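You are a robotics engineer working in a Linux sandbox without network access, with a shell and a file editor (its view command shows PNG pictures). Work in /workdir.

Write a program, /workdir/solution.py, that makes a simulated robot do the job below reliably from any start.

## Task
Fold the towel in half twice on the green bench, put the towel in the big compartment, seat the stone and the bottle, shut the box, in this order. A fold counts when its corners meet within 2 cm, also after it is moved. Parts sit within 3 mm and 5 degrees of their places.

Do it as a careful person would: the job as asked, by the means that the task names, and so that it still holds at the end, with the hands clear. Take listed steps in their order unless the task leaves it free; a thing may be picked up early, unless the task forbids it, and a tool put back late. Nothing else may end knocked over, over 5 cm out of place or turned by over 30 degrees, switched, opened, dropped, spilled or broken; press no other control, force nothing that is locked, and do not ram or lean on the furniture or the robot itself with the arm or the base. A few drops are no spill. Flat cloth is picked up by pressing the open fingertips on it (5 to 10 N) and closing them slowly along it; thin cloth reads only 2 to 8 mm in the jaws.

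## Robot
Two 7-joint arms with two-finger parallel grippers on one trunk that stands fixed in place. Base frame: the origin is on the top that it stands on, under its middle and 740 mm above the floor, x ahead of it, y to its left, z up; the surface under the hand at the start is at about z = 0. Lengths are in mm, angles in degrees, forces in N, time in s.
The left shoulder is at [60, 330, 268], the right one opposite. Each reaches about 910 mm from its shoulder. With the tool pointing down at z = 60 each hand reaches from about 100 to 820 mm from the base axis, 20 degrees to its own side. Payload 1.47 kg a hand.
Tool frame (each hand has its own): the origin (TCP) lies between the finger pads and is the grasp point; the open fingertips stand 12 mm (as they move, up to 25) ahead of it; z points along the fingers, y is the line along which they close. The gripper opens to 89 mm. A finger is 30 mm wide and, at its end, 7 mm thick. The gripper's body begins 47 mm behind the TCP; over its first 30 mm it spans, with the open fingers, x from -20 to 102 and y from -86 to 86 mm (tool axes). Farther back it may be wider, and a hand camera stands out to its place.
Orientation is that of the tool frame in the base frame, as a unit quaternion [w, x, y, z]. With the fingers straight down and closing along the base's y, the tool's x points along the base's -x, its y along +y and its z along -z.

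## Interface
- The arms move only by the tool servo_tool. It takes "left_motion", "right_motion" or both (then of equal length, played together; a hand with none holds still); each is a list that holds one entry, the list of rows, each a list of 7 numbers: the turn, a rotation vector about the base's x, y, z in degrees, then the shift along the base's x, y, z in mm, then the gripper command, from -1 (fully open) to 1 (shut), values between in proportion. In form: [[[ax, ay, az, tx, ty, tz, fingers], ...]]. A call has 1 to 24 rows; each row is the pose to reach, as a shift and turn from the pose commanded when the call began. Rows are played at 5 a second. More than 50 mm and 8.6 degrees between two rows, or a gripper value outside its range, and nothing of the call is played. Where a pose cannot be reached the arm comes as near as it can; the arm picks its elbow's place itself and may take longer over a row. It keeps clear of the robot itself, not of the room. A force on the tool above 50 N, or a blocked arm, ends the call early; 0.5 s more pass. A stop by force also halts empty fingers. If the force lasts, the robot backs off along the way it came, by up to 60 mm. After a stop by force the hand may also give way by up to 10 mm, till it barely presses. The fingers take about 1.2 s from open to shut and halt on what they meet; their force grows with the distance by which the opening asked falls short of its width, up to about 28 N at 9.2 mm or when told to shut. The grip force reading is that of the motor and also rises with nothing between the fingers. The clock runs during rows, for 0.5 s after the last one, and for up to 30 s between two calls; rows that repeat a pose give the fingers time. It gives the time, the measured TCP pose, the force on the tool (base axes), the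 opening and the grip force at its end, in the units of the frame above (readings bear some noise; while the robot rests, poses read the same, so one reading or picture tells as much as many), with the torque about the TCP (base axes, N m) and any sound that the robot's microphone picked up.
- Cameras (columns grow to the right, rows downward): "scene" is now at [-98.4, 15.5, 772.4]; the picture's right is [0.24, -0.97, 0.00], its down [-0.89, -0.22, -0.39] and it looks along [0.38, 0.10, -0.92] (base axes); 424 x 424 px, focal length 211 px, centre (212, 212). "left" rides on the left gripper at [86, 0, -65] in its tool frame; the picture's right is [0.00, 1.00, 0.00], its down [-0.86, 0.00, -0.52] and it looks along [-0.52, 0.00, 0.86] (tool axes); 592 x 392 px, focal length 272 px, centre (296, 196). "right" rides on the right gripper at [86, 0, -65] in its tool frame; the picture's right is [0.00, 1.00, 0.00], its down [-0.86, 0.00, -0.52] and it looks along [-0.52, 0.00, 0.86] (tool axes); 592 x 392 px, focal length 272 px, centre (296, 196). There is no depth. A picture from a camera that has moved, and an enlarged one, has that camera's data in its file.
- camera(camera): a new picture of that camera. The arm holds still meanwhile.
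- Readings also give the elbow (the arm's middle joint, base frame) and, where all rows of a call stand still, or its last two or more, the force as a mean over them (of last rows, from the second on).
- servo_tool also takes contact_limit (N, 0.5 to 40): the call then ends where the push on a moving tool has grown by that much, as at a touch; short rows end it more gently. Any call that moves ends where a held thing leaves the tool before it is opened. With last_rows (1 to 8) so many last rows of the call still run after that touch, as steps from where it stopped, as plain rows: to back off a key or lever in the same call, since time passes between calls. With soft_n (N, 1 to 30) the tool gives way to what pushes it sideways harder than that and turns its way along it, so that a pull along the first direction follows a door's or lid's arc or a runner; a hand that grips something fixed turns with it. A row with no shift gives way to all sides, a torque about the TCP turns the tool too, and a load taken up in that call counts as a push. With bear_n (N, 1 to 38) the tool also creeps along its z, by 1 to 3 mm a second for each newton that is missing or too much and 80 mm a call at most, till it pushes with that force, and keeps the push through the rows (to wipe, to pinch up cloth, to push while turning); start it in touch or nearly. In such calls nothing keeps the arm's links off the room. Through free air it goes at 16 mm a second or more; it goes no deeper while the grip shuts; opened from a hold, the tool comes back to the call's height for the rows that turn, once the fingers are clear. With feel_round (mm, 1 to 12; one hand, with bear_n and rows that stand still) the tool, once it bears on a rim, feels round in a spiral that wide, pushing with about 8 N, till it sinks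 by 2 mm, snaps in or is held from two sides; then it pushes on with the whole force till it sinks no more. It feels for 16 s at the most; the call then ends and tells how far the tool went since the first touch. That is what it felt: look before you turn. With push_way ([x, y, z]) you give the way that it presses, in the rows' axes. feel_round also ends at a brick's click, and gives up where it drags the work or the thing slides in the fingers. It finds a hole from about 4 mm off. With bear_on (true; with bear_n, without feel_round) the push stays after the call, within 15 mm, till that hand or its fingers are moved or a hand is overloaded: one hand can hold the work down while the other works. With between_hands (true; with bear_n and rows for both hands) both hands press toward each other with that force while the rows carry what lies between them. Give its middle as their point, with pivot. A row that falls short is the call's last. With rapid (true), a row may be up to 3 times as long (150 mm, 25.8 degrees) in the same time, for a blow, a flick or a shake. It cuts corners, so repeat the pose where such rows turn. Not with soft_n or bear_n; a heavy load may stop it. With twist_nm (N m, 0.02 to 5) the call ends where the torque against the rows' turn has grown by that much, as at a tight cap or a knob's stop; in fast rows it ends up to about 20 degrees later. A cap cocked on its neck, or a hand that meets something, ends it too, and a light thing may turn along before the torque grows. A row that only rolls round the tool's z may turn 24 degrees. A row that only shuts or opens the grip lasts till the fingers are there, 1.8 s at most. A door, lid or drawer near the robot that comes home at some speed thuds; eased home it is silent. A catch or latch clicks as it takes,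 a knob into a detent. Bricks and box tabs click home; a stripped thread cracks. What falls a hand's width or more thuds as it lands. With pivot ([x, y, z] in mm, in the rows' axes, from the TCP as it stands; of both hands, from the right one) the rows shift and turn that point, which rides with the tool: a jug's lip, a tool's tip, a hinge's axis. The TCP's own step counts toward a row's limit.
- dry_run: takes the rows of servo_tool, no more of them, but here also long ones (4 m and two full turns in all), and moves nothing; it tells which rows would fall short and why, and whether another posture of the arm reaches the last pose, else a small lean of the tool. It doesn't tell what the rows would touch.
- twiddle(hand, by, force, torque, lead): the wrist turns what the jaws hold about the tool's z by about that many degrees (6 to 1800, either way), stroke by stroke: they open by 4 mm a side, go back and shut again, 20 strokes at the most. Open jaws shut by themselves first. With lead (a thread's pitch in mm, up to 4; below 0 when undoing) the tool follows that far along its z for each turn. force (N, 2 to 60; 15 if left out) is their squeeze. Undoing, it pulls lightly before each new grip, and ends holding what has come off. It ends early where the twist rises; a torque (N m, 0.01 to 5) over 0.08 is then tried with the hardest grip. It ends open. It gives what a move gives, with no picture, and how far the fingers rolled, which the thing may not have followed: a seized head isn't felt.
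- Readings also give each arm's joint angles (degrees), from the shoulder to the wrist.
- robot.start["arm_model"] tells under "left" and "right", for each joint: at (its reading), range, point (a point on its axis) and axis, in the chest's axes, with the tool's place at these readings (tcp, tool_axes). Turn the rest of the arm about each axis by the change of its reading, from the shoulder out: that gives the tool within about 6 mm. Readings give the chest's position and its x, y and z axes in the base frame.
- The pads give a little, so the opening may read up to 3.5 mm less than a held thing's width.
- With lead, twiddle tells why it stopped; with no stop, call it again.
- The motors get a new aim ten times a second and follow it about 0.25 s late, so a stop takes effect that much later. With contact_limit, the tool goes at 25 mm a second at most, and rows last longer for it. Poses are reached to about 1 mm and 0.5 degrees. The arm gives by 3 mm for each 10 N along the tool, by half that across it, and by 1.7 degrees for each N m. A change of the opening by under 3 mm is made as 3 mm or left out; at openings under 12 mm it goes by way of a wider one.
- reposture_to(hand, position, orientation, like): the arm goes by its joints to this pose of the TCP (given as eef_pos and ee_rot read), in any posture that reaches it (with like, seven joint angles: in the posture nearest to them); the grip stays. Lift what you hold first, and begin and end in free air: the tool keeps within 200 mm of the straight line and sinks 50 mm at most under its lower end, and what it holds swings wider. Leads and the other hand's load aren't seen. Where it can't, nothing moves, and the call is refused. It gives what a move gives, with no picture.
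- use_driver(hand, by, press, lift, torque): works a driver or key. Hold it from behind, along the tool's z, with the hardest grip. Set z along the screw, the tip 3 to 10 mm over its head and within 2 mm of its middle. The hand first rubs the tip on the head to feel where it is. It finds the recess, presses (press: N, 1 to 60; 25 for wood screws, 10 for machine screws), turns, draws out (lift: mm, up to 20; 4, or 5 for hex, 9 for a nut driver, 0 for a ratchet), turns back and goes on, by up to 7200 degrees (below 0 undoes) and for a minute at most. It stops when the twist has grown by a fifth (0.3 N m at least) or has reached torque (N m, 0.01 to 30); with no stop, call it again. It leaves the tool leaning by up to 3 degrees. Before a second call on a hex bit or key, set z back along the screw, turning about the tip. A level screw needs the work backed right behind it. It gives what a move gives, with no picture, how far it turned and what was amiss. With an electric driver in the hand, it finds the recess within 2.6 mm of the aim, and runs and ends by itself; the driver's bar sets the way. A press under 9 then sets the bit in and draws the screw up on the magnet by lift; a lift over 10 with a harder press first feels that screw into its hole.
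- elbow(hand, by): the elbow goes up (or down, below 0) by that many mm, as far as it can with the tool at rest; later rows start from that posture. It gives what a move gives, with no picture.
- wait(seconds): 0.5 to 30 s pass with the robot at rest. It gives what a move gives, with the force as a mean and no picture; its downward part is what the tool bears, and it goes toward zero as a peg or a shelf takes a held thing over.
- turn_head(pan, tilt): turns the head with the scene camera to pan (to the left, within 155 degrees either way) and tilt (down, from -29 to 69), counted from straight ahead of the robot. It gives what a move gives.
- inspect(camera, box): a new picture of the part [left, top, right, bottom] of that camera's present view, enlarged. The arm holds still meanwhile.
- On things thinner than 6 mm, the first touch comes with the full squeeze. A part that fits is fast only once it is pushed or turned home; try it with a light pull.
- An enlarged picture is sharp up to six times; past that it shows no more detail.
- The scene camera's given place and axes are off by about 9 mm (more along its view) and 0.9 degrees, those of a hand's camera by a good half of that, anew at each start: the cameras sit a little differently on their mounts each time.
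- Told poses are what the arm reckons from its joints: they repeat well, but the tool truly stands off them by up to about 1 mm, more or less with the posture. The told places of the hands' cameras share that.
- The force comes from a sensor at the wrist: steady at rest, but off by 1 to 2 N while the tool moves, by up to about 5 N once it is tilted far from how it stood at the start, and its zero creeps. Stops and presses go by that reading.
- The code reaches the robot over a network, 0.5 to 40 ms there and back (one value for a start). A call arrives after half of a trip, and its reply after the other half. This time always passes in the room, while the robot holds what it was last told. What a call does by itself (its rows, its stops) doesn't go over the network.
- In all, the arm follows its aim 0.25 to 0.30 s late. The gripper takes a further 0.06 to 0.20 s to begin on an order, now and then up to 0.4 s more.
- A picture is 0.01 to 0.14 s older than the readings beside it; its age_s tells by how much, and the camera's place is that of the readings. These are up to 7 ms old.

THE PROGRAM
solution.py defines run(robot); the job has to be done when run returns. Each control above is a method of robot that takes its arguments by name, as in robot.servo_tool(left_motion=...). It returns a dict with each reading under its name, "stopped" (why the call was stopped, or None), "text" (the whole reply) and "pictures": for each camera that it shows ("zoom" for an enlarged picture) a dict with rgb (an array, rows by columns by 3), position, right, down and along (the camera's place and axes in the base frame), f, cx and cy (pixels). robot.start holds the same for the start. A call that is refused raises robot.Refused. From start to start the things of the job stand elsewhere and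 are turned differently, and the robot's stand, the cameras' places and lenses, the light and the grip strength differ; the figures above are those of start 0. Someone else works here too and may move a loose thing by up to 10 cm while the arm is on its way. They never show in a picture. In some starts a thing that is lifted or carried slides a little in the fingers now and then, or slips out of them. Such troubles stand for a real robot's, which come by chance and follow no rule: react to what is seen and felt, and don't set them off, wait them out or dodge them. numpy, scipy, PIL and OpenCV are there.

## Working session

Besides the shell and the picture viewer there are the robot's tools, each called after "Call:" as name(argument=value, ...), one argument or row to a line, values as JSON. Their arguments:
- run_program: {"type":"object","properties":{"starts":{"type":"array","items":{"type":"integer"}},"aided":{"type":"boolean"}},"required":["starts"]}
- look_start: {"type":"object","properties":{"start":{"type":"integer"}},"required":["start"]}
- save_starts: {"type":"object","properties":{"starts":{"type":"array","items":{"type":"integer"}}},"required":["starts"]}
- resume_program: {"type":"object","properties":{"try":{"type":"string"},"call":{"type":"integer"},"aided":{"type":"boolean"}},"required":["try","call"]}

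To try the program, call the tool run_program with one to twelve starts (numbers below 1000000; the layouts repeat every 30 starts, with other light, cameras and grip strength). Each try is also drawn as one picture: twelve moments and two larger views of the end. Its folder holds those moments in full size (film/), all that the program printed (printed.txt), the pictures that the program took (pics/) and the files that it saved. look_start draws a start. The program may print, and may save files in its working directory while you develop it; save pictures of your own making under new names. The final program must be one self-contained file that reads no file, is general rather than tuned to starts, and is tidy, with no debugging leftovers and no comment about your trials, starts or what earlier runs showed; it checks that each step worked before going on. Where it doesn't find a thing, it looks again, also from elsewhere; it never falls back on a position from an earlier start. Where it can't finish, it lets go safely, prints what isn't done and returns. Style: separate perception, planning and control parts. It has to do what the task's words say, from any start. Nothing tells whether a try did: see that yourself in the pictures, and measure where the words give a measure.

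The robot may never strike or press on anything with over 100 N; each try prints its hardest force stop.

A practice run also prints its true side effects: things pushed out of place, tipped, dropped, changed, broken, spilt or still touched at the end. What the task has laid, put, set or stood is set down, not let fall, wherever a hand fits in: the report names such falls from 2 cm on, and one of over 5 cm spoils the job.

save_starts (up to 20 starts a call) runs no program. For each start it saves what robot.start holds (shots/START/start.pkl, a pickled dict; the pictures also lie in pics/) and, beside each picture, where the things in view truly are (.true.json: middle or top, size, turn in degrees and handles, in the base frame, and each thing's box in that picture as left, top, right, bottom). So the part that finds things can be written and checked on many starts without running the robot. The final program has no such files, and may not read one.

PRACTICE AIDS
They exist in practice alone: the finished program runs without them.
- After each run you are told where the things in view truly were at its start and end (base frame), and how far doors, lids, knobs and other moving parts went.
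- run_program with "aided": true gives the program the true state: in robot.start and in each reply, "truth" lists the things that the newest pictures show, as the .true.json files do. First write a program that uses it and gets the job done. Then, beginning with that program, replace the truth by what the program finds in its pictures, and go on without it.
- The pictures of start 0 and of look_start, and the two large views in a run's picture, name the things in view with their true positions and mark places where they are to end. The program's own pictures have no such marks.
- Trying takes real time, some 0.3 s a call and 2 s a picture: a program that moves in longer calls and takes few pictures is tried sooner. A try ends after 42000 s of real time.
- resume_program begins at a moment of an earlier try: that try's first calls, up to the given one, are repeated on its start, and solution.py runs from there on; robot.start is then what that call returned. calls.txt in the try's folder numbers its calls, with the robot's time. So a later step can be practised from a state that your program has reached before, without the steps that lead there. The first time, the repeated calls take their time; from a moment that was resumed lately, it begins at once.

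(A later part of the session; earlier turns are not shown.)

Call:
run_program(
  starts=[0,1,2,5,7,8,9,11,14,16,17,18],
  aided=true,
)

```text
start 0: the program ran to its end; ended at 61 s after 39 calls; force stops 0; side effects: none; picture: runs/038_start0/film.png
truly, at the start (base frame, mm): towel middle [200.0, 112.0, 16.0], its own corners [[180.0, 106.0, 1.0], [164.0, 37.0, 12.0], [151.0, 84.0, 24.0], [236.0, 231.0, 1.0]], 26% lying open; green bench top [274.0, 112.0, 0.0], turned -90.0 degrees; big compartment top [255.0, -162.0, 6.0], turned -37.0 degrees; cleaning kit box middle [273.0, -138.0, 31.0], turned -37.0 degrees; oilstone middle [38.0, 120.0, 13.0], turned 157.0 degrees; dropper bottle middle [71.0, 542.0, 23.0], turned 163.0 degrees; kit box lid middle [284.0, 424.0, 20.0], turned -29.0 degrees
truly, at the end (base frame, mm): towel middle [200.0, 112.0, 16.0], its own corners [[180.0, 106.0, 1.0], [164.0, 37.0, 12.0], [151.0, 84.0, 24.0], [236.0, 231.0, 1.0]], 26% lying open; green bench top [274.0, 112.0, 0.0], turned -90.0 degrees; big compartment top [255.0, -162.0, 6.0], turned -37.0 degrees; cleaning kit box middle [273.0, -138.0, 31.0], turned -37.0 degrees; oilstone middle [38.0, 120.0, 13.0], turned 157.0 degrees; dropper bottle middle [71.0, 542.0, 23.0], turned 163.0 degrees; kit box lid middle [284.0, 424.0, 20.0], turned -29.0 degrees
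DONE None

start 1: the program ran to its end; ended at 55 s after 36 calls; force stops 0; side effects: none; picture: runs/038_start1/film.png
truly, at the start (base frame, mm): towel middle [238.0, -217.0, 16.0], its own corners [[220.0, -220.0, 1.0], [170.0, -253.0, 15.0], [188.0, -258.0, 22.0], [314.0, -128.0, 1.0]], 28% lying open; green bench top [283.0, -219.0, 0.0], turned -91.0 degrees; cleaning kit box middle [173.0, -586.0, 31.0], turned -38.0 degrees; oilstone middle [55.0, -127.0, 13.0], turned 38.0 degrees; kit box lid middle [391.0, 21.0, 20.0], turned 170.0 degrees
truly, at the end (base frame, mm): towel middle [238.0, -217.0, 16.0], its own corners [[220.0, -220.0, 1.0], [170.0, -253.0, 15.0], [188.0, -258.0, 22.0], [314.0, -128.0, 1.0]], 28% lying open; green bench top [283.0, -219.0, 0.0], turned -91.0 degrees; big compartment top [154.0, -611.0, 6.0], turned -38.0 degrees; cleaning kit box middle [173.0, -586.0, 31.0], turned -38.0 degrees; oilstone middle [55.0, -127.0, 13.0], turned 38.0 degrees; dropper bottle middle [93.0, -24.0, 23.0], turned -137.0 degrees; kit box lid middle [391.0, 21.0, 20.0], turned 170.0 degrees
DONE None

start 2: the program ran to its end; ended at 75 s after 42 calls; force stops 0; side effects: none; picture: runs/038_start2/film.png
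truly, at the start (base frame, mm): towel middle [263.0, -210.0, 16.0], its own corners [[285.0, -199.0, 1.0], [306.0, -176.0, 23.0], [284.0, -136.0, 14.0], [218.0, -295.0, 1.0]], 28% lying open; green bench top [126.0, -187.0, 0.0], turned 89.0 degrees; big compartment top [328.0, 191.0, 6.0], turned 164.0 degrees; cleaning kit box middle [320.0, 162.0, 31.0], turned 164.0 degrees; oilstone middle [425.0, -170.0, 13.0], turned -143.0 degrees; dropper bottle middle [346.0, -352.0, 23.0], turned -98.0 degrees; kit box lid middle [41.0, -532.0, 20.0], turned 89.0 degrees
truly, at the end (base frame, mm): towel middle [263.0, -210.0, 16.0], its own corners [[285.0, -199.0, 1.0], [306.0, -176.0, 23.0], [284.0, -136.0, 14.0], [218.0, -295.0, 1.0]], 28% lying open; green bench top [126.0, -187.0, 0.0], turned 89.0 degrees; big compartment top [328.0, 191.0, 6.0], turned 164.0 degrees; cleaning kit box middle [320.0, 162.0, 31.0], turned 164.0 degrees; oilstone middle [425.0, -170.0, 13.0], turned -143.0 degrees; dropper bottle middle [346.0, -352.0, 23.0], turned -98.0 degrees; kit box lid middle [41.0, -532.0, 20.0], turned 89.0 degrees
DONE None

start 5: the program ran to its end; ended at 70 s after 42 calls; force stops 0; side effects: none; picture: runs/038_start5/film.png
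truly, at the start (base frame, mm): towel middle [252.0, 42.0, 18.0], its own corners [[270.0, 50.0, 1.0], [282.0, 113.0, 26.0], [289.0, 98.0, 42.0], [212.0, -70.0, 1.0]], 26% lying open; green bench top [150.0, 38.0, 0.0], turned 96.0 degrees; big compartment top [295.0, 355.0, 6.0], turned -2.0 degrees; cleaning kit box middle [296.0, 386.0, 31.0], turned -2.0 degrees; oilstone middle [411.0, -6.0, 13.0], turned 30.0 degrees; dropper bottle middle [412.0, -352.0, 23.0], turned 126.0 degrees; kit box lid middle [335.0, -181.0, 20.0], turned 96.0 degrees
truly, at the end (base frame, mm): towel middle [252.0, 42.0, 18.0], its own corners [[270.0, 50.0, 1.0], [282.0, 113.0, 26.0], [289.0, 98.0, 42.0], [212.0, -70.0, 1.0]], 26% lying open; green bench top [150.0, 38.0, 0.0], turned 96.0 degrees; big compartment top [295.0, 355.0, 6.0], turned -2.0 degrees; cleaning kit box middle [296.0, 386.0, 31.0], turned -2.0 degrees; oilstone middle [411.0, -6.0, 13.0], turned 30.0 degrees; kit box lid middle [335.0, -181.0, 20.0], turned 96.0 degrees
DONE None

start 7: the program ran to its end; ended at 55 s after 36 calls; force stops 0; side effects: none; picture: runs/038_start7/film.png
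truly, at the start (base frame, mm): towel middle [245.0, 151.0, 14.0], its own corners [[224.0, 144.0, 1.0], [199.0, 108.0, 24.0], [198.0, 90.0, 19.0], [312.0, 257.0, 1.0]], 29% lying open; green bench top [304.0, 104.0, 0.0], turned -94.0 degrees; big compartment top [284.0, -271.0, 6.0], turned -39.0 degrees; cleaning kit box middle [303.0, -247.0, 31.0], turned -39.0 degrees; oilstone middle [70.0, 151.0, 13.0], turned 37.0 degrees; kit box lid middle [407.0, 464.0, 20.0], turned -141.0 degrees
truly, at the end (base frame, mm): towel middle [245.0, 151.0, 14.0], its own corners [[224.0, 144.0, 1.0], [199.0, 108.0, 24.0], [198.0, 90.0, 19.0], [312.0, 257.0, 1.0]], 29% lying open; green bench top [304.0, 104.0, 0.0], turned -94.0 degrees; big compartment top [284.0, -271.0, 6.0], turned -39.0 degrees; cleaning kit box middle [303.0, -247.0, 31.0], turned -39.0 degrees; oilstone middle [70.0, 151.0, 13.0], turned 37.0 degrees; dropper bottle middle [163.0, 443.0, 23.0], turned 67.0 degrees; kit box lid middle [407.0, 464.0, 20.0], turned -141.0 degrees
DONE None

start 8: the program ran to its end; ended at 63 s after 39 calls; force stops 0; side effects: none; picture: runs/038_start8/film.png
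truly, at the start (base frame, mm): towel middle [220.0, -145.0, 15.0], its own corners [[241.0, -145.0, 1.0], [281.0, -96.0, 4.0], [270.0, -136.0, 23.0], [138.0, -231.0, 1.0]], 28% lying open; green bench top [175.0, -183.0, 0.0], turned 95.0 degrees; big compartment top [188.0, 89.0, 6.0], turned 7.0 degrees; cleaning kit box middle [184.0, 120.0, 31.0], turned 7.0 degrees; oilstone middle [387.0, -29.0, 13.0], turned -171.0 degrees; dropper bottle middle [503.0, -595.0, 23.0], turned -45.0 degrees; kit box lid middle [301.0, -436.0, 20.0], turned 86.0 degrees
truly, at the end (base frame, mm): towel middle [220.0, -145.0, 15.0], its own corners [[241.0, -145.0, 1.0], [281.0, -96.0, 4.0], [270.0, -136.0, 23.0], [138.0, -231.0, 1.0]], 28% lying open; green bench top [175.0, -183.0, 0.0], turned 95.0 degrees; big compartment top [188.0, 89.0, 6.0], turned 7.0 degrees; cleaning kit box middle [184.0, 120.0, 31.0], turned 7.0 degrees; oilstone middle [387.0, -29.0, 13.0], turned -171.0 degrees; dropper bottle middle [503.0, -595.0, 23.0], turned -45.0 degrees; kit box lid middle [301.0, -436.0, 20.0], turned 86.0 degrees
DONE ['a posture was refused: it found no way there; nothing moved']

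start 9: the program ran to its end; ended at 79 s after 51 calls; force stops 0; side effects: none; picture: runs/038_start9/film.png
truly, at the start (base frame, mm): towel middle [295.0, -204.0, 19.0], its own corners [[319.0, -198.0, 1.0], [331.0, -134.0, 28.0], [317.0, -149.0, 35.0], [276.0, -322.0, 1.0]], 28% lying open; green bench top [158.0, -168.0, 0.0], turned 96.0 degrees; big compartment top [235.0, 107.0, 6.0], turned -118.0 degrees; cleaning kit box middle [263.0, 93.0, 31.0], turned -118.0 degrees; oilstone middle [426.0, -408.0, 13.0], turned 169.0 degrees; dropper bottle middle [289.0, -273.0, 23.0], turned 132.0 degrees; kit box lid middle [243.0, -575.0, 20.0], turned 97.0 degrees
truly, at the end (base frame, mm): towel middle [295.0, -204.0, 19.0], its own corners [[319.0, -198.0, 1.0], [331.0, -134.0, 28.0], [317.0, -149.0, 35.0], [276.0, -322.0, 1.0]], 28% lying open; green bench top [158.0, -168.0, 0.0], turned 96.0 degrees; big compartment top [235.0, 107.0, 6.0], turned -118.0 degrees; cleaning kit box middle [263.0, 93.0, 31.0], turned -118.0 degrees; oilstone middle [426.0, -408.0, 13.0], turned 169.0 degrees; kit box lid middle [243.0, -575.0, 20.0], turned 97.0 degrees
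DONE None

start 11: the program ran to its end; ended at 57 s after 40 calls; force stops 0; side effects: none; picture: runs/038_start11/film.png
truly, at the start (base frame, mm): towel middle [198.0, -188.0, 17.0], its own corners [[172.0, -194.0, 1.0], [156.0, -264.0, 21.0], [151.0, -234.0, 22.0], [273.0, -93.0, 1.0]], 25% lying open; green bench top [269.0, -220.0, 0.0], turned -92.0 degrees; cleaning kit box middle [259.0, -557.0, 31.0], turned 26.0 degrees; oilstone middle [17.0, -143.0, 13.0], turned -98.0 degrees; dropper bottle middle [27.0, 167.0, 23.0], turned 43.0 degrees; kit box lid middle [225.0, 62.0, 20.0], turned 89.0 degrees
truly, at the end (base frame, mm): towel middle [198.0, -188.0, 17.0], its own corners [[172.0, -194.0, 1.0], [156.0, -264.0, 21.0], [151.0, -234.0, 22.0], [273.0, -93.0, 1.0]], 25% lying open; green bench top [269.0, -220.0, 0.0], turned -92.0 degrees; big compartment top [273.0, -584.0, 6.0], turned 26.0 degrees; cleaning kit box middle [259.0, -557.0, 31.0], turned 26.0 degrees; oilstone middle [17.0, -143.0, 13.0], turned -98.0 degrees; dropper bottle middle [27.0, 167.0, 23.0], turned 43.0 degrees; kit box lid middle [225.0, 62.0, 20.0], turned 89.0 degrees
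DONE None

start 14: the program ran to its end; ended at 60 s after 35 calls; force stops 0; side effects: none; picture: runs/038_start14/film.png
truly, at the start (base frame, mm): towel middle [204.0, -149.0, 18.0], its own corners [[186.0, -159.0, 1.0], [185.0, -228.0, 18.0], [191.0, -217.0, 14.0], [250.0, -73.0, 1.0]], 24% lying open; green bench top [298.0, -143.0, 0.0], turned -89.0 degrees; big compartment top [345.0, -383.0, 6.0], turned 142.0 degrees; cleaning kit box middle [326.0, -407.0, 31.0], turned 142.0 degrees; oilstone middle [75.0, -78.0, 13.0], turned 0.0 degrees; dropper bottle middle [310.0, 62.0, 23.0], turned 34.0 degrees; kit box lid middle [362.0, 231.0, 20.0], turned 87.0 degrees
truly, at the end (base frame, mm): towel middle [204.0, -149.0, 18.0], its own corners [[186.0, -159.0, 1.0], [185.0, -228.0, 18.0], [191.0, -217.0, 14.0], [250.0, -73.0, 1.0]], 24% lying open; green bench top [298.0, -143.0, 0.0], turned -89.0 degrees; big compartment top [345.0, -383.0, 6.0], turned 142.0 degrees; cleaning kit box middle [326.0, -407.0, 31.0], turned 142.0 degrees; oilstone middle [75.0, -78.0, 13.0], turned 0.0 degrees; dropper bottle middle [310.0, 62.0, 23.0], turned 34.0 degrees; kit box lid middle [362.0, 231.0, 20.0], turned 87.0 degrees
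DONE None

start 16: the program ran to its end; ended at 60 s after 42 calls; force stops 0; side effects: none; picture: runs/038_start16/film.png
truly, at the start (base frame, mm): towel middle [292.0, -169.0, 16.0], its own corners [[313.0, -167.0, 1.0], [352.0, -137.0, 18.0], [347.0, -132.0, 24.0], [219.0, -271.0, 1.0]], 28% lying open; green bench top [201.0, -202.0, 0.0], turned 94.0 degrees; big compartment top [217.0, 79.0, 6.0], turned -149.0 degrees; cleaning kit box middle [233.0, 52.0, 31.0], turned -149.0 degrees; oilstone middle [459.0, -191.0, 13.0], turned -173.0 degrees; dropper bottle middle [413.0, -310.0, 23.0], turned 96.0 degrees; kit box lid middle [342.0, -531.0, 20.0], turned -152.0 degrees
truly, at the end (base frame, mm): towel middle [292.0, -169.0, 16.0], its own corners [[313.0, -167.0, 1.0], [352.0, -137.0, 18.0], [347.0, -132.0, 24.0], [219.0, -271.0, 1.0]], 28% lying open; green bench top [201.0, -202.0, 0.0], turned 94.0 degrees; big compartment top [217.0, 79.0, 6.0], turned -149.0 degrees; cleaning kit box middle [233.0, 52.0, 31.0], turned -149.0 degrees; oilstone middle [459.0, -191.0, 13.0], turned -173.0 degrees; dropper bottle middle [413.0, -310.0, 23.0], turned 96.0 degrees; kit box lid middle [342.0, -531.0, 20.0], turned -152.0 degrees; yellow plug middle [233.0, 764.0, 7.0], turned -176.0 degrees; red plug middle [312.0, 775.0, 7.0], turned -176.0 degrees; blue plug middle [392.0, 775.0, 7.0], turned -176.0 degrees
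DONE None

start 17: the program ran to its end; ended at 62 s after 37 calls; force stops 0; side effects: none; picture: runs/038_start17/film.png
truly, at the start (base frame, mm): towel middle [211.0, 126.0, 17.0], its own corners [[190.0, 114.0, 1.0], [176.0, 45.0, 30.0], [179.0, 72.0, 34.0], [273.0, 227.0, 1.0]], 26% lying open; green bench top [295.0, 84.0, 0.0], turned -93.0 degrees; big compartment top [229.0, -147.0, 6.0], turned -83.0 degrees; cleaning kit box middle [260.0, -143.0, 31.0], turned -83.0 degrees; oilstone middle [175.0, 242.0, 13.0], turned -33.0 degrees; dropper bottle middle [52.0, 232.0, 23.0], turned 127.0 degrees; kit box lid middle [367.0, 524.0, 20.0], turned 83.0 degrees
truly, at the end (base frame, mm): towel middle [211.0, 126.0, 17.0], its own corners [[190.0, 114.0, 1.0], [176.0, 45.0, 30.0], [179.0, 72.0, 34.0], [273.0, 227.0, 1.0]], 26% lying open; green bench top [295.0, 84.0, 0.0], turned -93.0 degrees; big compartment top [229.0, -147.0, 6.0], turned -83.0 degrees; cleaning kit box middle [260.0, -143.0, 31.0], turned -83.0 degrees; oilstone middle [175.0, 242.0, 13.0], turned -33.0 degrees; dropper bottle middle [52.0, 232.0, 23.0], turned 127.0 degrees; kit box lid middle [367.0, 524.0, 20.0], turned 83.0 degrees
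DONE None

start 18: the program ran to its end; ended at 63 s after 43 calls; force stops 0; side effects: none; picture: runs/038_start18/film.png
truly, at the start (base frame, mm): towel middle [288.0, -200.0, 16.0], its own corners [[313.0, -198.0, 1.0], [343.0, -189.0, 24.0], [335.0, -154.0, 21.0], [227.0, -262.0, 1.0]], 25% lying open; green bench top [186.0, -147.0, 0.0], turned 95.0 degrees; big compartment top [186.0, 105.0, 6.0], turned -83.0 degrees; cleaning kit box middle [217.0, 109.0, 31.0], turned -83.0 degrees; oilstone middle [432.0, -174.0, 13.0], turned -177.0 degrees; dropper bottle middle [425.0, -412.0, 23.0], turned -4.0 degrees; kit box lid middle [289.0, -551.0, 20.0], turned -171.0 degrees
truly, at the end (base frame, mm): towel middle [288.0, -200.0, 16.0], its own corners [[313.0, -198.0, 1.0], [343.0, -189.0, 24.0], [335.0, -154.0, 21.0], [227.0, -262.0, 1.0]], 25% lying open; green bench top [186.0, -147.0, 0.0], turned 95.0 degrees; big compartment top [186.0, 105.0, 6.0], turned -83.0 degrees; cleaning kit box middle [217.0, 109.0, 31.0], turned -83.0 degrees; oilstone middle [432.0, -174.0, 13.0], turned -177.0 degrees; dropper bottle middle [425.0, -412.0, 23.0], turned -4.0 degrees; kit box lid middle [289.0, -551.0, 20.0], turned -171.0 degrees; yellow plug middle [193.0, 819.0, 7.0], turned -175.0 degrees; red plug middle [272.0, 832.0, 7.0], turned -175.0 degrees; blue plug middle [352.0, 835.0, 7.0], turned -175.0 degrees
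DONE None
```

```bash
cd /workdir && cat > src/d_towel.py <<'E'


# ======================================================================================
# Perception: the towel
# ======================================================================================

class Towel:
    """The towel as some views show it from above: its outline, anticlockwise and with a point every millimetre."""

    def __init__(self, views, bench):
        self.grid = grid = Grid(bench.centre, np.ptp(bench.corners(), axis=0) / 2, 1.25)
        self.bare = np.any([grid.show(view, view.material("bench"), 1.5) > 0.5 for view in views], axis=0)
        cover = np.any([grid.show(view, view.material("towel"), 1.5) > 0.5 for view in views], axis=0)
        cover = ndimage.binary_opening(cover & ~self.bare & (bench.distance(grid.points) < -8), iterations=2)
        contours = cv2.findContours(ndimage.binary_closing(cover, iterations=2).astype(np.uint8), cv2.RETR_EXTERNAL, cv2.CHAIN_APPROX_NONE)[0]
        contour = max(contours, key=cv2.contourArea, default=None)
        if contour is None or cv2.contourArea(contour) * grid.cell ** 2 < 3000:
            raise Trouble("the towel is not in view")
        self.area = cv2.contourArea(contour) * grid.cell ** 2
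        points = ndimage.gaussian_filter1d(grid.place(contour[::-1, 0]), 1.5, axis=0, mode="wrap")
        lengths = np.r_[0, np.cumsum(norm(np.diff(points, axis=0)))]
        self.outline = np.stack([np.interp(np.arange(0, lengths[-1]), lengths, values) for values in points.T], -1)
        self.prism = bounding_rect(self.outline, 50.0)
        shading = ndimage.gaussian_filter(np.log(grid.show(views[0], views[0].rgb[..., 0], 1.5) + 8), 1.6)
        self.relief = np.hypot(*np.gradient(shading)) / grid.cell

    def at(self, index):
        return self.outline[np.asarray(index, int) % len(self.outline)]
E
python3 dev/build.py; cd dev; cat > tw1.py <<'E'
from views import *
from fake import room_of
import time
ims=[]
for r in sorted(glob.glob('../runs/038_*')):
    s=int(r.split('start')[1]); V=[load(f) for f in sorted(glob.glob(r+'/v*.pkl'))[-2:]]; room,_=room_of(s)
    t0=time.time(); T=Towel(V[:1],room.bench); t=V[0].truth['towel']; K=np.array(t['own_corners'])
    p=T.outline; print(s,round(time.time()-t0,1),round(T.area/305**2,2),'corner err',(p[norm(p-K[3,:2]).argmin()]-K[3,:2]).round(1),'ccw',(p[:,0]*np.roll(p[:,1],-1)-p[:,1]*np.roll(p[:,0],-1)).sum()>0, V[0].cam)
    g=Grid(t['centre'],140,1.35); im=g.show(V[0],V[0].rgb,1.5).astype(np.uint8).copy()
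    cv2.polylines(im,[g.cells(p).round().astype(np.int32)],True,(255,255,0),1); cv2.putText(im,str(s),(3,14),0,0.5,(255,255,255),1)
    rel=(T.grid.read(T.relief,g.points)*8000).clip(0,255).astype(np.uint8)
    ims+=[im,np.dstack([rel]*3)]
save(ims,6)
E
python3 tw1.py
```

```text
0 0.2 0.27 corner err [ 0.  -1.7] ccw True right
1 0.1 0.27 corner err [-1.9 -2.8] ccw True right
11 0.1 0.25 corner err [-1.6 -2.2] ccw True left
14 0.1 0.24 corner err [-4.1 16. ] ccw True left
16 0.1 0.28 corner err [1.  2.4] ccw True right
17 0.1 0.26 corner err [-1.2 -3. ] ccw True right
18 0.1 0.24 corner err [-0.3 -6.6] ccw True right
2 0.1 0.28 corner err [ 6.  -8.4] ccw True right
5 0.1 0.26 corner err [0.2 2.4] ccw True right
7 0.1 0.29 corner err [-0.5 -1.8] ccw True right
8 0.1 0.27 corner err [1.  0.8] ccw True left
9 0.1 0.27 corner err [0.2 1.5] ccw True right
```

View /workdir/dev/m.png

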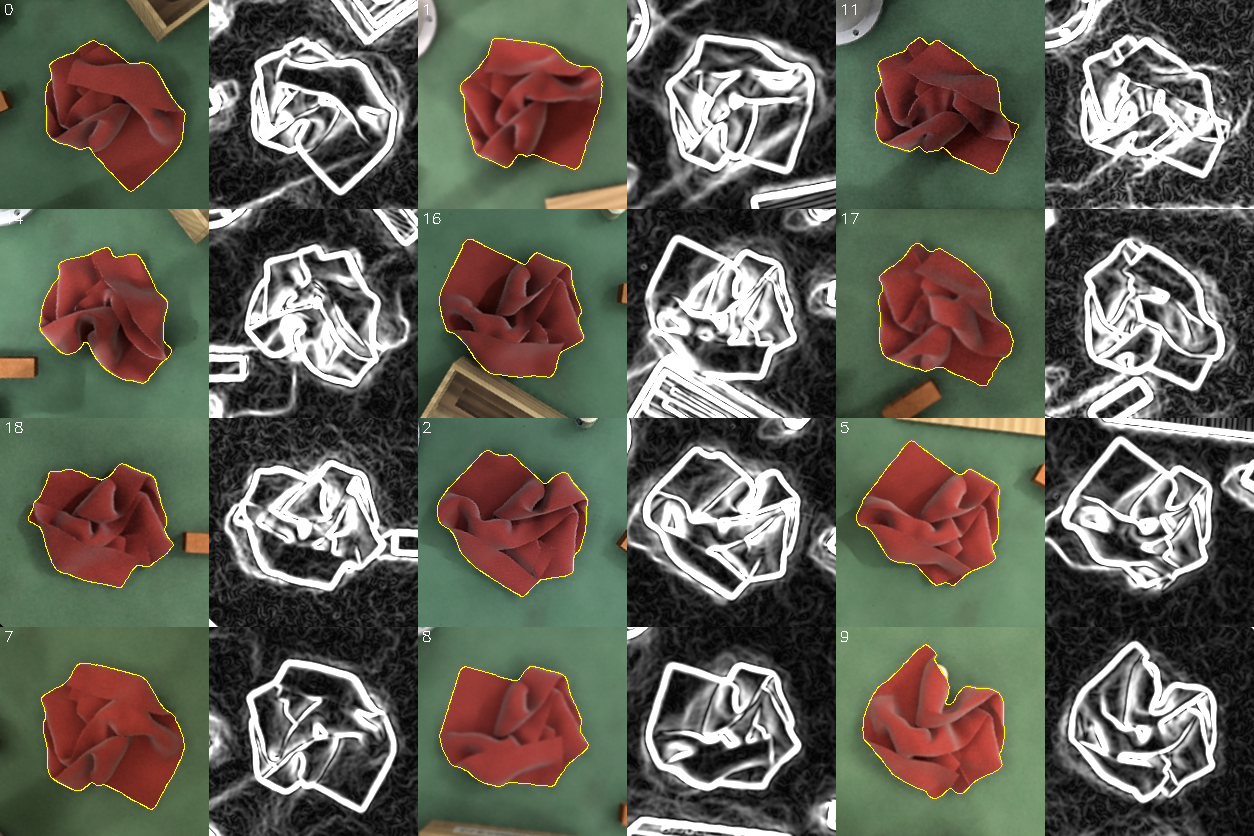

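```bash
cd /workdir && grep -h 'sep' runs/014_start19/printed.txt | cut -c1-170 | tail -5; grep -hE '^\[(pinch2|up|hang)' runs/0{18,22,23,24,25,26,28,30,31}_start19/printed.txt | sed 's/real [0-9]*//' | cut -c1-170; cd dev; python3 - <<'E'
from lib import *
from fake import room_of
import time
room,_=room_of(19)
N=5000; rng=np.random.default_rng(0)
P=Pose(np.c_[rng.uniform(200,500,N),rng.uniform(-300,300,N),np.full(N,100.)],tool_axes(rng.uniform(0,360,N),-10,20))
for name,f in (('ik',lambda:upright_posture('left',P)),):
    t=time.time(); q=f(); print(name,(time.time()-t)/N*1e6)
q2=upright_posture('right',P)
for name,f in (('room',lambda:room_gap('left',q,room.walls)),('things',lambda:things_gap(P,gripper_points(40.),[room.prisms['box'],*FEET])),('arms',lambda:arms_gap({'left':q,'right':q2})),('pm',lambda:posture_margin('left',q,room))):
    t=time.time(); f(); print(name,(time.time()-t)/N*1e6)
def pose(x,y,z,f,side,lean):
    ax=tool_axes(f-90*side,-lean,0); return Pose(np.array([x,y,z+15*np.sin(np.radians(lean))])-24.3*ax[:,2],ax)
for s,l1,l2,s1,s2 in ((88,12,12,1,-1),(88,0,23,1,-1),(88,11,11,1,-1),(110,8,8,1,-1),(130,6,6,1,-1),(150,0,0,1,-1),(150,4,4,1,-1),(170,0,0,1,-1),(205,0,0,1,-1),(205,0,0,-1,-1),(180,0,0,-1,-1),(150,-10,0,-1,-1)):
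    print(s,l1,l2,s1,s2,[round(float(arms_gap({'left':upright_posture('left',pose(*(np.array(c)+s/2*direction(f+90)),5,f,s1,l1)),'right':upright_posture('right',pose(*(np.array(c)-s/2*direction(f+90)),5,f,s2,l2))}))) for c in ((350,-100),(250,0)) for f in (0,30,60,90,-30,-60,-90)])
E
```

```text
[sep 210] t84.5 real 24 l:[328.2 -69.  351.4] F[  0.1 -10.7   0.1] w2.5 g27.9 r:[ 329.4 -271.8  350. ] F[ 0.3 10.1 -0.7] w2.5 g27.6 []
[pinch2] t121.2  l:[304.  -57.1  26.4] F[2.1 0.  8.1] w4.0 g2.9 r:[ 267.8 -327.3   25.9] F[-3.2  0.9 15.4] w2.5 g27.5 []
[up] t122.7  l:[302.1 -55.3  26.4] F[ 0.1 -0.4  2.7] w2.5 g27.8 r:[ 266.  -327.5   27.2] F[-0.1 -0.4  0.2] w2.5 g28.1 []
[pinch2] t164.2  l:[468.  -79.7  27.9] F[ 0.4 -1.1  8. ] w3.6 g11.4 r:[345.3 -66.8  27.1] F[-0.8 -1.7  7.1] w8.3 g25.1 []
[up] t165.1  l:[467.3 -78.5  28.1] F[ 0.5 -1.1  4.4] w3.2 g10.6 r:[343.5 -67.9  28.3] F[ 0.4 -0.4  0. ] w8.3 g25.5 []
[hang] t168.1  l:[421.6 -73.1 304.3] F[-0.2 -0.1 -0.1] w2.9 g9.7 r:[298.  -63.8 306.9] F[ 0.  -0.3 -0.3] w8.3 g24.9 []
[pinch2] t161.7  l:[244.3 592.1 260.1] F[ 0.3 -0.2  0. ] w0.0 g18.0 r:[419.8 -70.   26. ] F[-0.8  0.3  7.5] w3.6 g6.6 []
[up] t162.7  l:[244.3 592.1 260. ] F[ 0.  -0.1 -0.1] w0.0 g17.8 r:[418.4 -71.6  26.5] F[0.2 0.1 0.9] w2.9 g5.1 []
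[pinch2] t160.0  l:[490.  321.  180.3] F[ 0.1 -0.3 -0.1] w0.0 g17.2 r:[ 397.9 -329.2   26.8] F[-0.7  0.7  8.8] w3.2 g6.0 []
[up] t160.9  l:[490.1 321.  180.2] F[ 0.  -0.1 -0.1] w0.0 g17.7 r:[ 396.6 -329.1   27.2] F[ 1.1 -0.4  2.8] w2.9 g5.3 []
[pinch2] t172.4  l:[490.6 320.6 180.1] F[-0.2 -0.1  0.1] w0.0 g17.9 r:[419.9 -87.7  25.8] F[-1.6  0.   9.6] w5.0 g17.4 []
[up] t173.4  l:[490.6 320.6 180. ] F[ 0.1 -0.2  0.1] w0.0 g17.8 r:[418.1 -88.8  26. ] F[ 0.4 -0.2  2.2] w5.0 g17.3 []
[pinch2] t158.8  l:[490.8 320.5 180.2] F[ 0.1  0.  -0.1] w0.0 g17.4 r:[419.7 -71.8  25.9] F[-0.8  0.4  7.3] w4.0 g8.8 []
[up] t159.8  l:[490.8 320.5 180.2] F[ 0.1 -0.1 -0.1] w0.0 g18.6 r:[418.7 -73.3  26.2] F[0.4 0.4 2.7] w3.2 g6.9 []
[pinch2] t139.0  l:[300.3 -94.4  25.8] F[ 0.1 -0.7  7.6] w2.9 g8.4 r:[ 273.6 -290.8   25.8] F[0.9 0.2 5.5] w2.9 g4.5 []
[up] t140.0  l:[299.1 -92.9  26.1] F[ 0.5 -1.   2.4] w2.9 g7.3 r:[ 272.1 -290.7   26. ] F[-0.1 -0.4  1.2] w2.9 g4.4 []
[hang] t143.6  l:[301.8  90.8 304.8] F[ 0.2 -0.3 -0.2] w2.9 g7.3 r:[ 274.9 -108.6  306.7] F[-0.1 -0.4 -0.4] w2.9 g4.2 []
[pinch2] t198.6  l:[243.6 592.2 260.2] F[ 0.1 -0.2  0.3] w55.4 g0.1 r:[403.4 -97.6  27.3] F[-1.4 -1.1  8.3] w4.7 g28.0 []
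[up] t199.6  l:[243.6 592.2 260.2] F[ 0.4 -0.2  0.2] w55.4 g0.0 r:[401.9 -98.2  28.2] F[0.6 0.  2. ] w4.3 g27.8 []
[hang] t202.9  r:[ 330.  -158.2  251.4] F[-0.3 -0.2 -0.2] w4.3 g27.8 []
[pinch2] t197.3  l:[243.9 591.1 260.3] F[ 0.4 -0.3  0.1] w55.4 g0.1 r:[ 410.  -153.6   27.6] F[-1.1  1.1  8.6] w10.4 g28.0 []
[up] t198.3  l:[243.9 591.1 260.3] F[ 0.2 -0.2  0.1] w55.4 g0.1 r:[ 409.1 -154.9   28.5] F[0.2 0.6 2.7] w10.1 g28.0 []
[hang] t201.6  r:[ 325.5 -150.1  251.5] F[ 0.1  0.  -0.5] w9.7 g27.7 []
[pinch2] t199.8  l:[243.7 592.2 260.3] F[ 0.3 -0.2  0.1] w55.4 g0.2 r:[294.  -78.9  28.1] F[-0.1  1.7  7.5] w5.8 g21.5 []
[up] t200.8  l:[243.7 592.2 260.3] F[ 0.3 -0.2  0. ] w55.4 g0.1 r:[292.6 -81.   28.9] F[0.6 0.6 2.4] w4.7 g18.6 []
[hang] t204.5  r:[ 356.5 -160.8  301.4] F[ 0.   0.1 -0.4] w4.3 g18.2 []
ik 3.2640933990478516
room 7.906246185302734
things 32.569313049316406
arms 36.80000305175781
pm 41.359519958496094
88 12 12 1 -1 [12, 12, 12, 12, -99, -99, 12, -99, -99, -99, 12, -99, -99, 12]
88 0 23 1 -1 [12, 12, 12, 12, -99, -99, -99, -99, 12, 12, 12, -99, -99, 12]
88 11 11 1 -1 [8, 8, 8, 8, -99, -99, 8, 6, 8, 7, 8, 8, 7, 8]
110 8 8 1 -1 [17, 17, 17, 17, 16, 16, 17, 16, 17, 16, 17, 17, 16, 17]
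130 6 6 1 -1 [28, 28, 28, 18, 28, 28, 26, 28, 28, 28, 26, 28, 28, 26]
150 0 0 1 -1 [22, 22, 7, -18, 22, 22, -4, 22, 22, 22, -2, 22, 22, -2]
150 4 4 1 -1 [39, 39, 34, 19, 39, 39, 28, 39, 39, 39, 28, 39, 39, 28]
170 0 0 1 -1 [42, 42, 23, 1, 42, 42, 14, 42, 42, 42, 15, 42, 42, 15]
205 0 0 1 -1 [77, 77, 54, 36, 77, 77, 46, 77, 77, 77, 47, 77, 77, 47]
205 0 0 -1 -1 [39, 39, 39, 36, 39, 39, 39, 39, 39, 39, 39, 39, 39, 39]
180 0 0 -1 -1 [17, 17, 17, 11, 17, 17, 17, 17, 17, 17, 17, 17, 17, 17]
150 -10 0 -1 -1 [0, 0, 0, 0, 0, 0, 0, -99, 0, -99, 0, 0, 0, 0]
```

```bash
cd /workdir && python3 - <<'E'
import sys; sys.path.insert(0,'dev')
from ed import *
sub('e_arm.py','''            wrist = flange - 76.0 * unit(forearm - ahead * (forearm * ahead).sum(-1, keepdims=True))
''','''            offset = unit(forearm - ahead * (forearm * ahead).sum(-1, keepdims=True))
            wrist = flange - offset * np.where((offset * outward).sum(-1, keepdims=True) > -0.3, 76.0, -76.0)
''')
sub('e_arm.py','''    forearm = flange * [1, 1, 0]
''','''    forearm = outward = unit(flange * [1, 1, 0])
''')
sub('e_arm.py','''        joints = np.stack([swing, lift, 0 * swing, reach - lift, heading(rest[..., 2]),
                           np.degrees(np.arccos(rest[..., 2, 2].clip(-1, 1))), heading(rest[..., 2, :] * [-1, 1, 1])], -1)
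''','''        bent = np.sign((offset * (flange - wrist)).sum(-1, keepdims=True))
        joints = np.stack([swing, lift, 0 * swing, reach - lift, heading(bent * rest[..., 2]),
                           bent[..., 0] * np.degrees(np.arccos(rest[..., 2, 2].clip(-1, 1))),
                           heading(bent * rest[..., 2, :] * [-1, 1, 1])], -1)
''')
E
python3 dev/build.py; cd dev; python3 - <<'E'
from lib import *
np.set_printoptions(precision=0,suppress=True,linewidth=200)
for z in (30,300):
  for lean in (3,12,25):
    print('z',z,'lean',lean,'(columns: wrist leans toward 0=away,45,90,135,180=shoulder)')
    for r in (200,260,300,340,380,450,550):
        out=[]
        for a in (0,45,90,135,180):
            q=upright_posture('right',Pose(np.array([60+r,-330,z*1.]),tool_axes(a,lean))); out.append(f'{q[1]:4.0f}{q[4]:5.0f}{q[5]:4.0f}')
        print(r,' | '.join(out))
E
```

```text
z 30 lean 3 (columns: wrist leans toward 0=away,45,90,135,180=shoulder)
200  -27    0  29 |  -27   -4  29 |  -29   -7  27 |  -31   -5  25 |  -32   -0  24
260  -12    0  26 |  -12   -5  25 |  -13   -8  22 |  -14   -6  19 |  -15   -0  18
300   -4    0  26 |   -5   -5  25 |   -6   -8  23 |   -7   -6  19 |   -7   -0  18
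340    2    0  28 |    2   -5  27 |    1   -7  24 |    0   -6  20 |   -0   -0  19
380    8    0  30 |    8   -4  29 |    7   -7  26 |    6   -6  22 |    6   -0  21
450   18    0  35 |   18   -4  34 |   17   -6  31 |   16   -5  27 |   16   -0  26
550   33    0  44 |   32   -3  43 |   31   -5  40 |   30   -4  36 |   30   -0  35
z 30 lean 12 (columns: wrist leans toward 0=away,45,90,135,180=shoulder)
200  -18    0  38 |  -20  -13  36 |  -27  -25  30 |  nan  nan nan |  -41    0  16
260   -6    0  37 |   -8  -14  34 |  -12  -28  26 |  nan  nan nan |  -17    0   4
300    1    0  38 |   -1  -14  35 |   -5  -28  26 |   -8  -37  13 |   -8    0   3
340    7    0  40 |    5  -13  37 |    2  -27  28 |   -1  -35  14 |   -2    0   4
380   13    0  43 |   11  -13  39 |    8  -25  29 |    5  -32  16 |    4   -0   6
450   23    0  48 |   21  -11  44 |   17  -22  34 |   14  -26  20 |   13   -0  11
550   39    0  59 |   36  -10  54 |   32  -18  42 |   28  -19  28 |   27   -0  20
z 30 lean 25 (columns: wrist leans toward 0=away,45,90,135,180=shoulder)
200   -6    0  50 |   -9  -19  47 |  -19  -40  39 |  -37  -62  21 |  nan  nan nan
260    4    0  52 |    1  -19  48 |   -7  -43  37 |  -15  -81  18 |   -7    0 -26
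300   10    0  54 |    7  -19  50 |   -1  -43  37 |   -7  -82  18 |   -2    0 -24
340   16    0  57 |   13  -19  52 |    5  -43  38 |   -1  -79  18 |    3    0 -21
380   21    0  60 |   18  -18  54 |   11  -41  39 |  nan  nan nan |    7    0 -18
450   32    0  67 |   28  -18  60 |   20  -38  43 |   14  -67  19 |   15    0 -12
550   50    0  81 |   45  -16  71 |   34  -33  49 |   27  -53  23 |   26    0  -3
z 300 lean 3 (columns: wrist leans toward 0=away,45,90,135,180=shoulder)
200  -54    0  92 |  -55   -2  91 |  -57   -3  90 |  -60   -2  89 |  -61   -0  88
260  -41    0  85 |  -42   -2  84 |  -44   -3  83 |  -46   -2  81 |  -47   -0  80
300  -33    0  82 |  -33   -2  81 |  -35   -3  79 |  -37   -2  77 |  -38   -0  76
340  -25    0  79 |  -25   -2  78 |  -27   -3  76 |  -29   -2  74 |  -30   -0  73
380  -17    0  78 |  -17   -2  77 |  -19   -3  75 |  -21   -2  73 |  -22   -0  71
450   -3    0  78 |   -4   -2  77 |   -6   -3  74 |   -7   -2  72 |   -8   -0  71
550   17    0  83 |   16   -2  82 |   14   -3  79 |   12   -2  75 |   12   -0  74
z 300 lean 12 (columns: wrist leans toward 0=away,45,90,135,180=shoulder)
200  -45    0  97 |  -48   -7  95 |  -56  -12  92 |  -66  -10  87 |  -71   -0  84
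260  -33    0  92 |  -35   -7  90 |  -43  -12  84 |  -52  -10  77 |  -56   -0  73
300  -25    0  89 |  -27   -8  87 |  -34  -12  80 |  -43  -10  72 |  -46   -0  68
340  -17    0  88 |  -19   -8  85 |  -26  -12  78 |  -34  -10  69 |  -38   -0  64
380   -9    0  88 |  -12   -8  85 |  -18  -12  76 |  -26  -10  66 |  -29   -0  61
450    5    0  90 |    2   -8  86 |   -5  -12  76 |  -12  -10  64 |  -15   -0  59
550   27    0  98 |   23   -8  92 |   15  -12  79 |    7  -10  66 |    4   -0  60
z 300 lean 25 (columns: wrist leans toward 0=away,45,90,135,180=shoulder)
200  -33    0 104 |  -38  -12 102 |  -52  -22  97 |  nan  nan nan |  -86   -0  78
260  -21    0 102 |  -26  -13  98 |  -39  -23  89 |  -59  -23  75 |  -70   -0  64
300  -13    0 101 |  -18  -14  96 |  -32  -24  85 |  -49  -23  68 |  -59   -0  57
340   -5    0 101 |  -10  -14  96 |  -24  -24  82 |  -40  -24  63 |  -48   -0  51
380    2    0 102 |   -3  -14  96 |  -16  -25  80 |  -31  -24  59 |  -39   -0  46
450   17    0 106 |   11  -15  98 |   -3  -25  79 |  -17  -24  56 |  -23   -0  41
550  nan  nan nan |   35  -16 109 |   16  -25  82 |    2  -24  55 |   -4   -0  40
```

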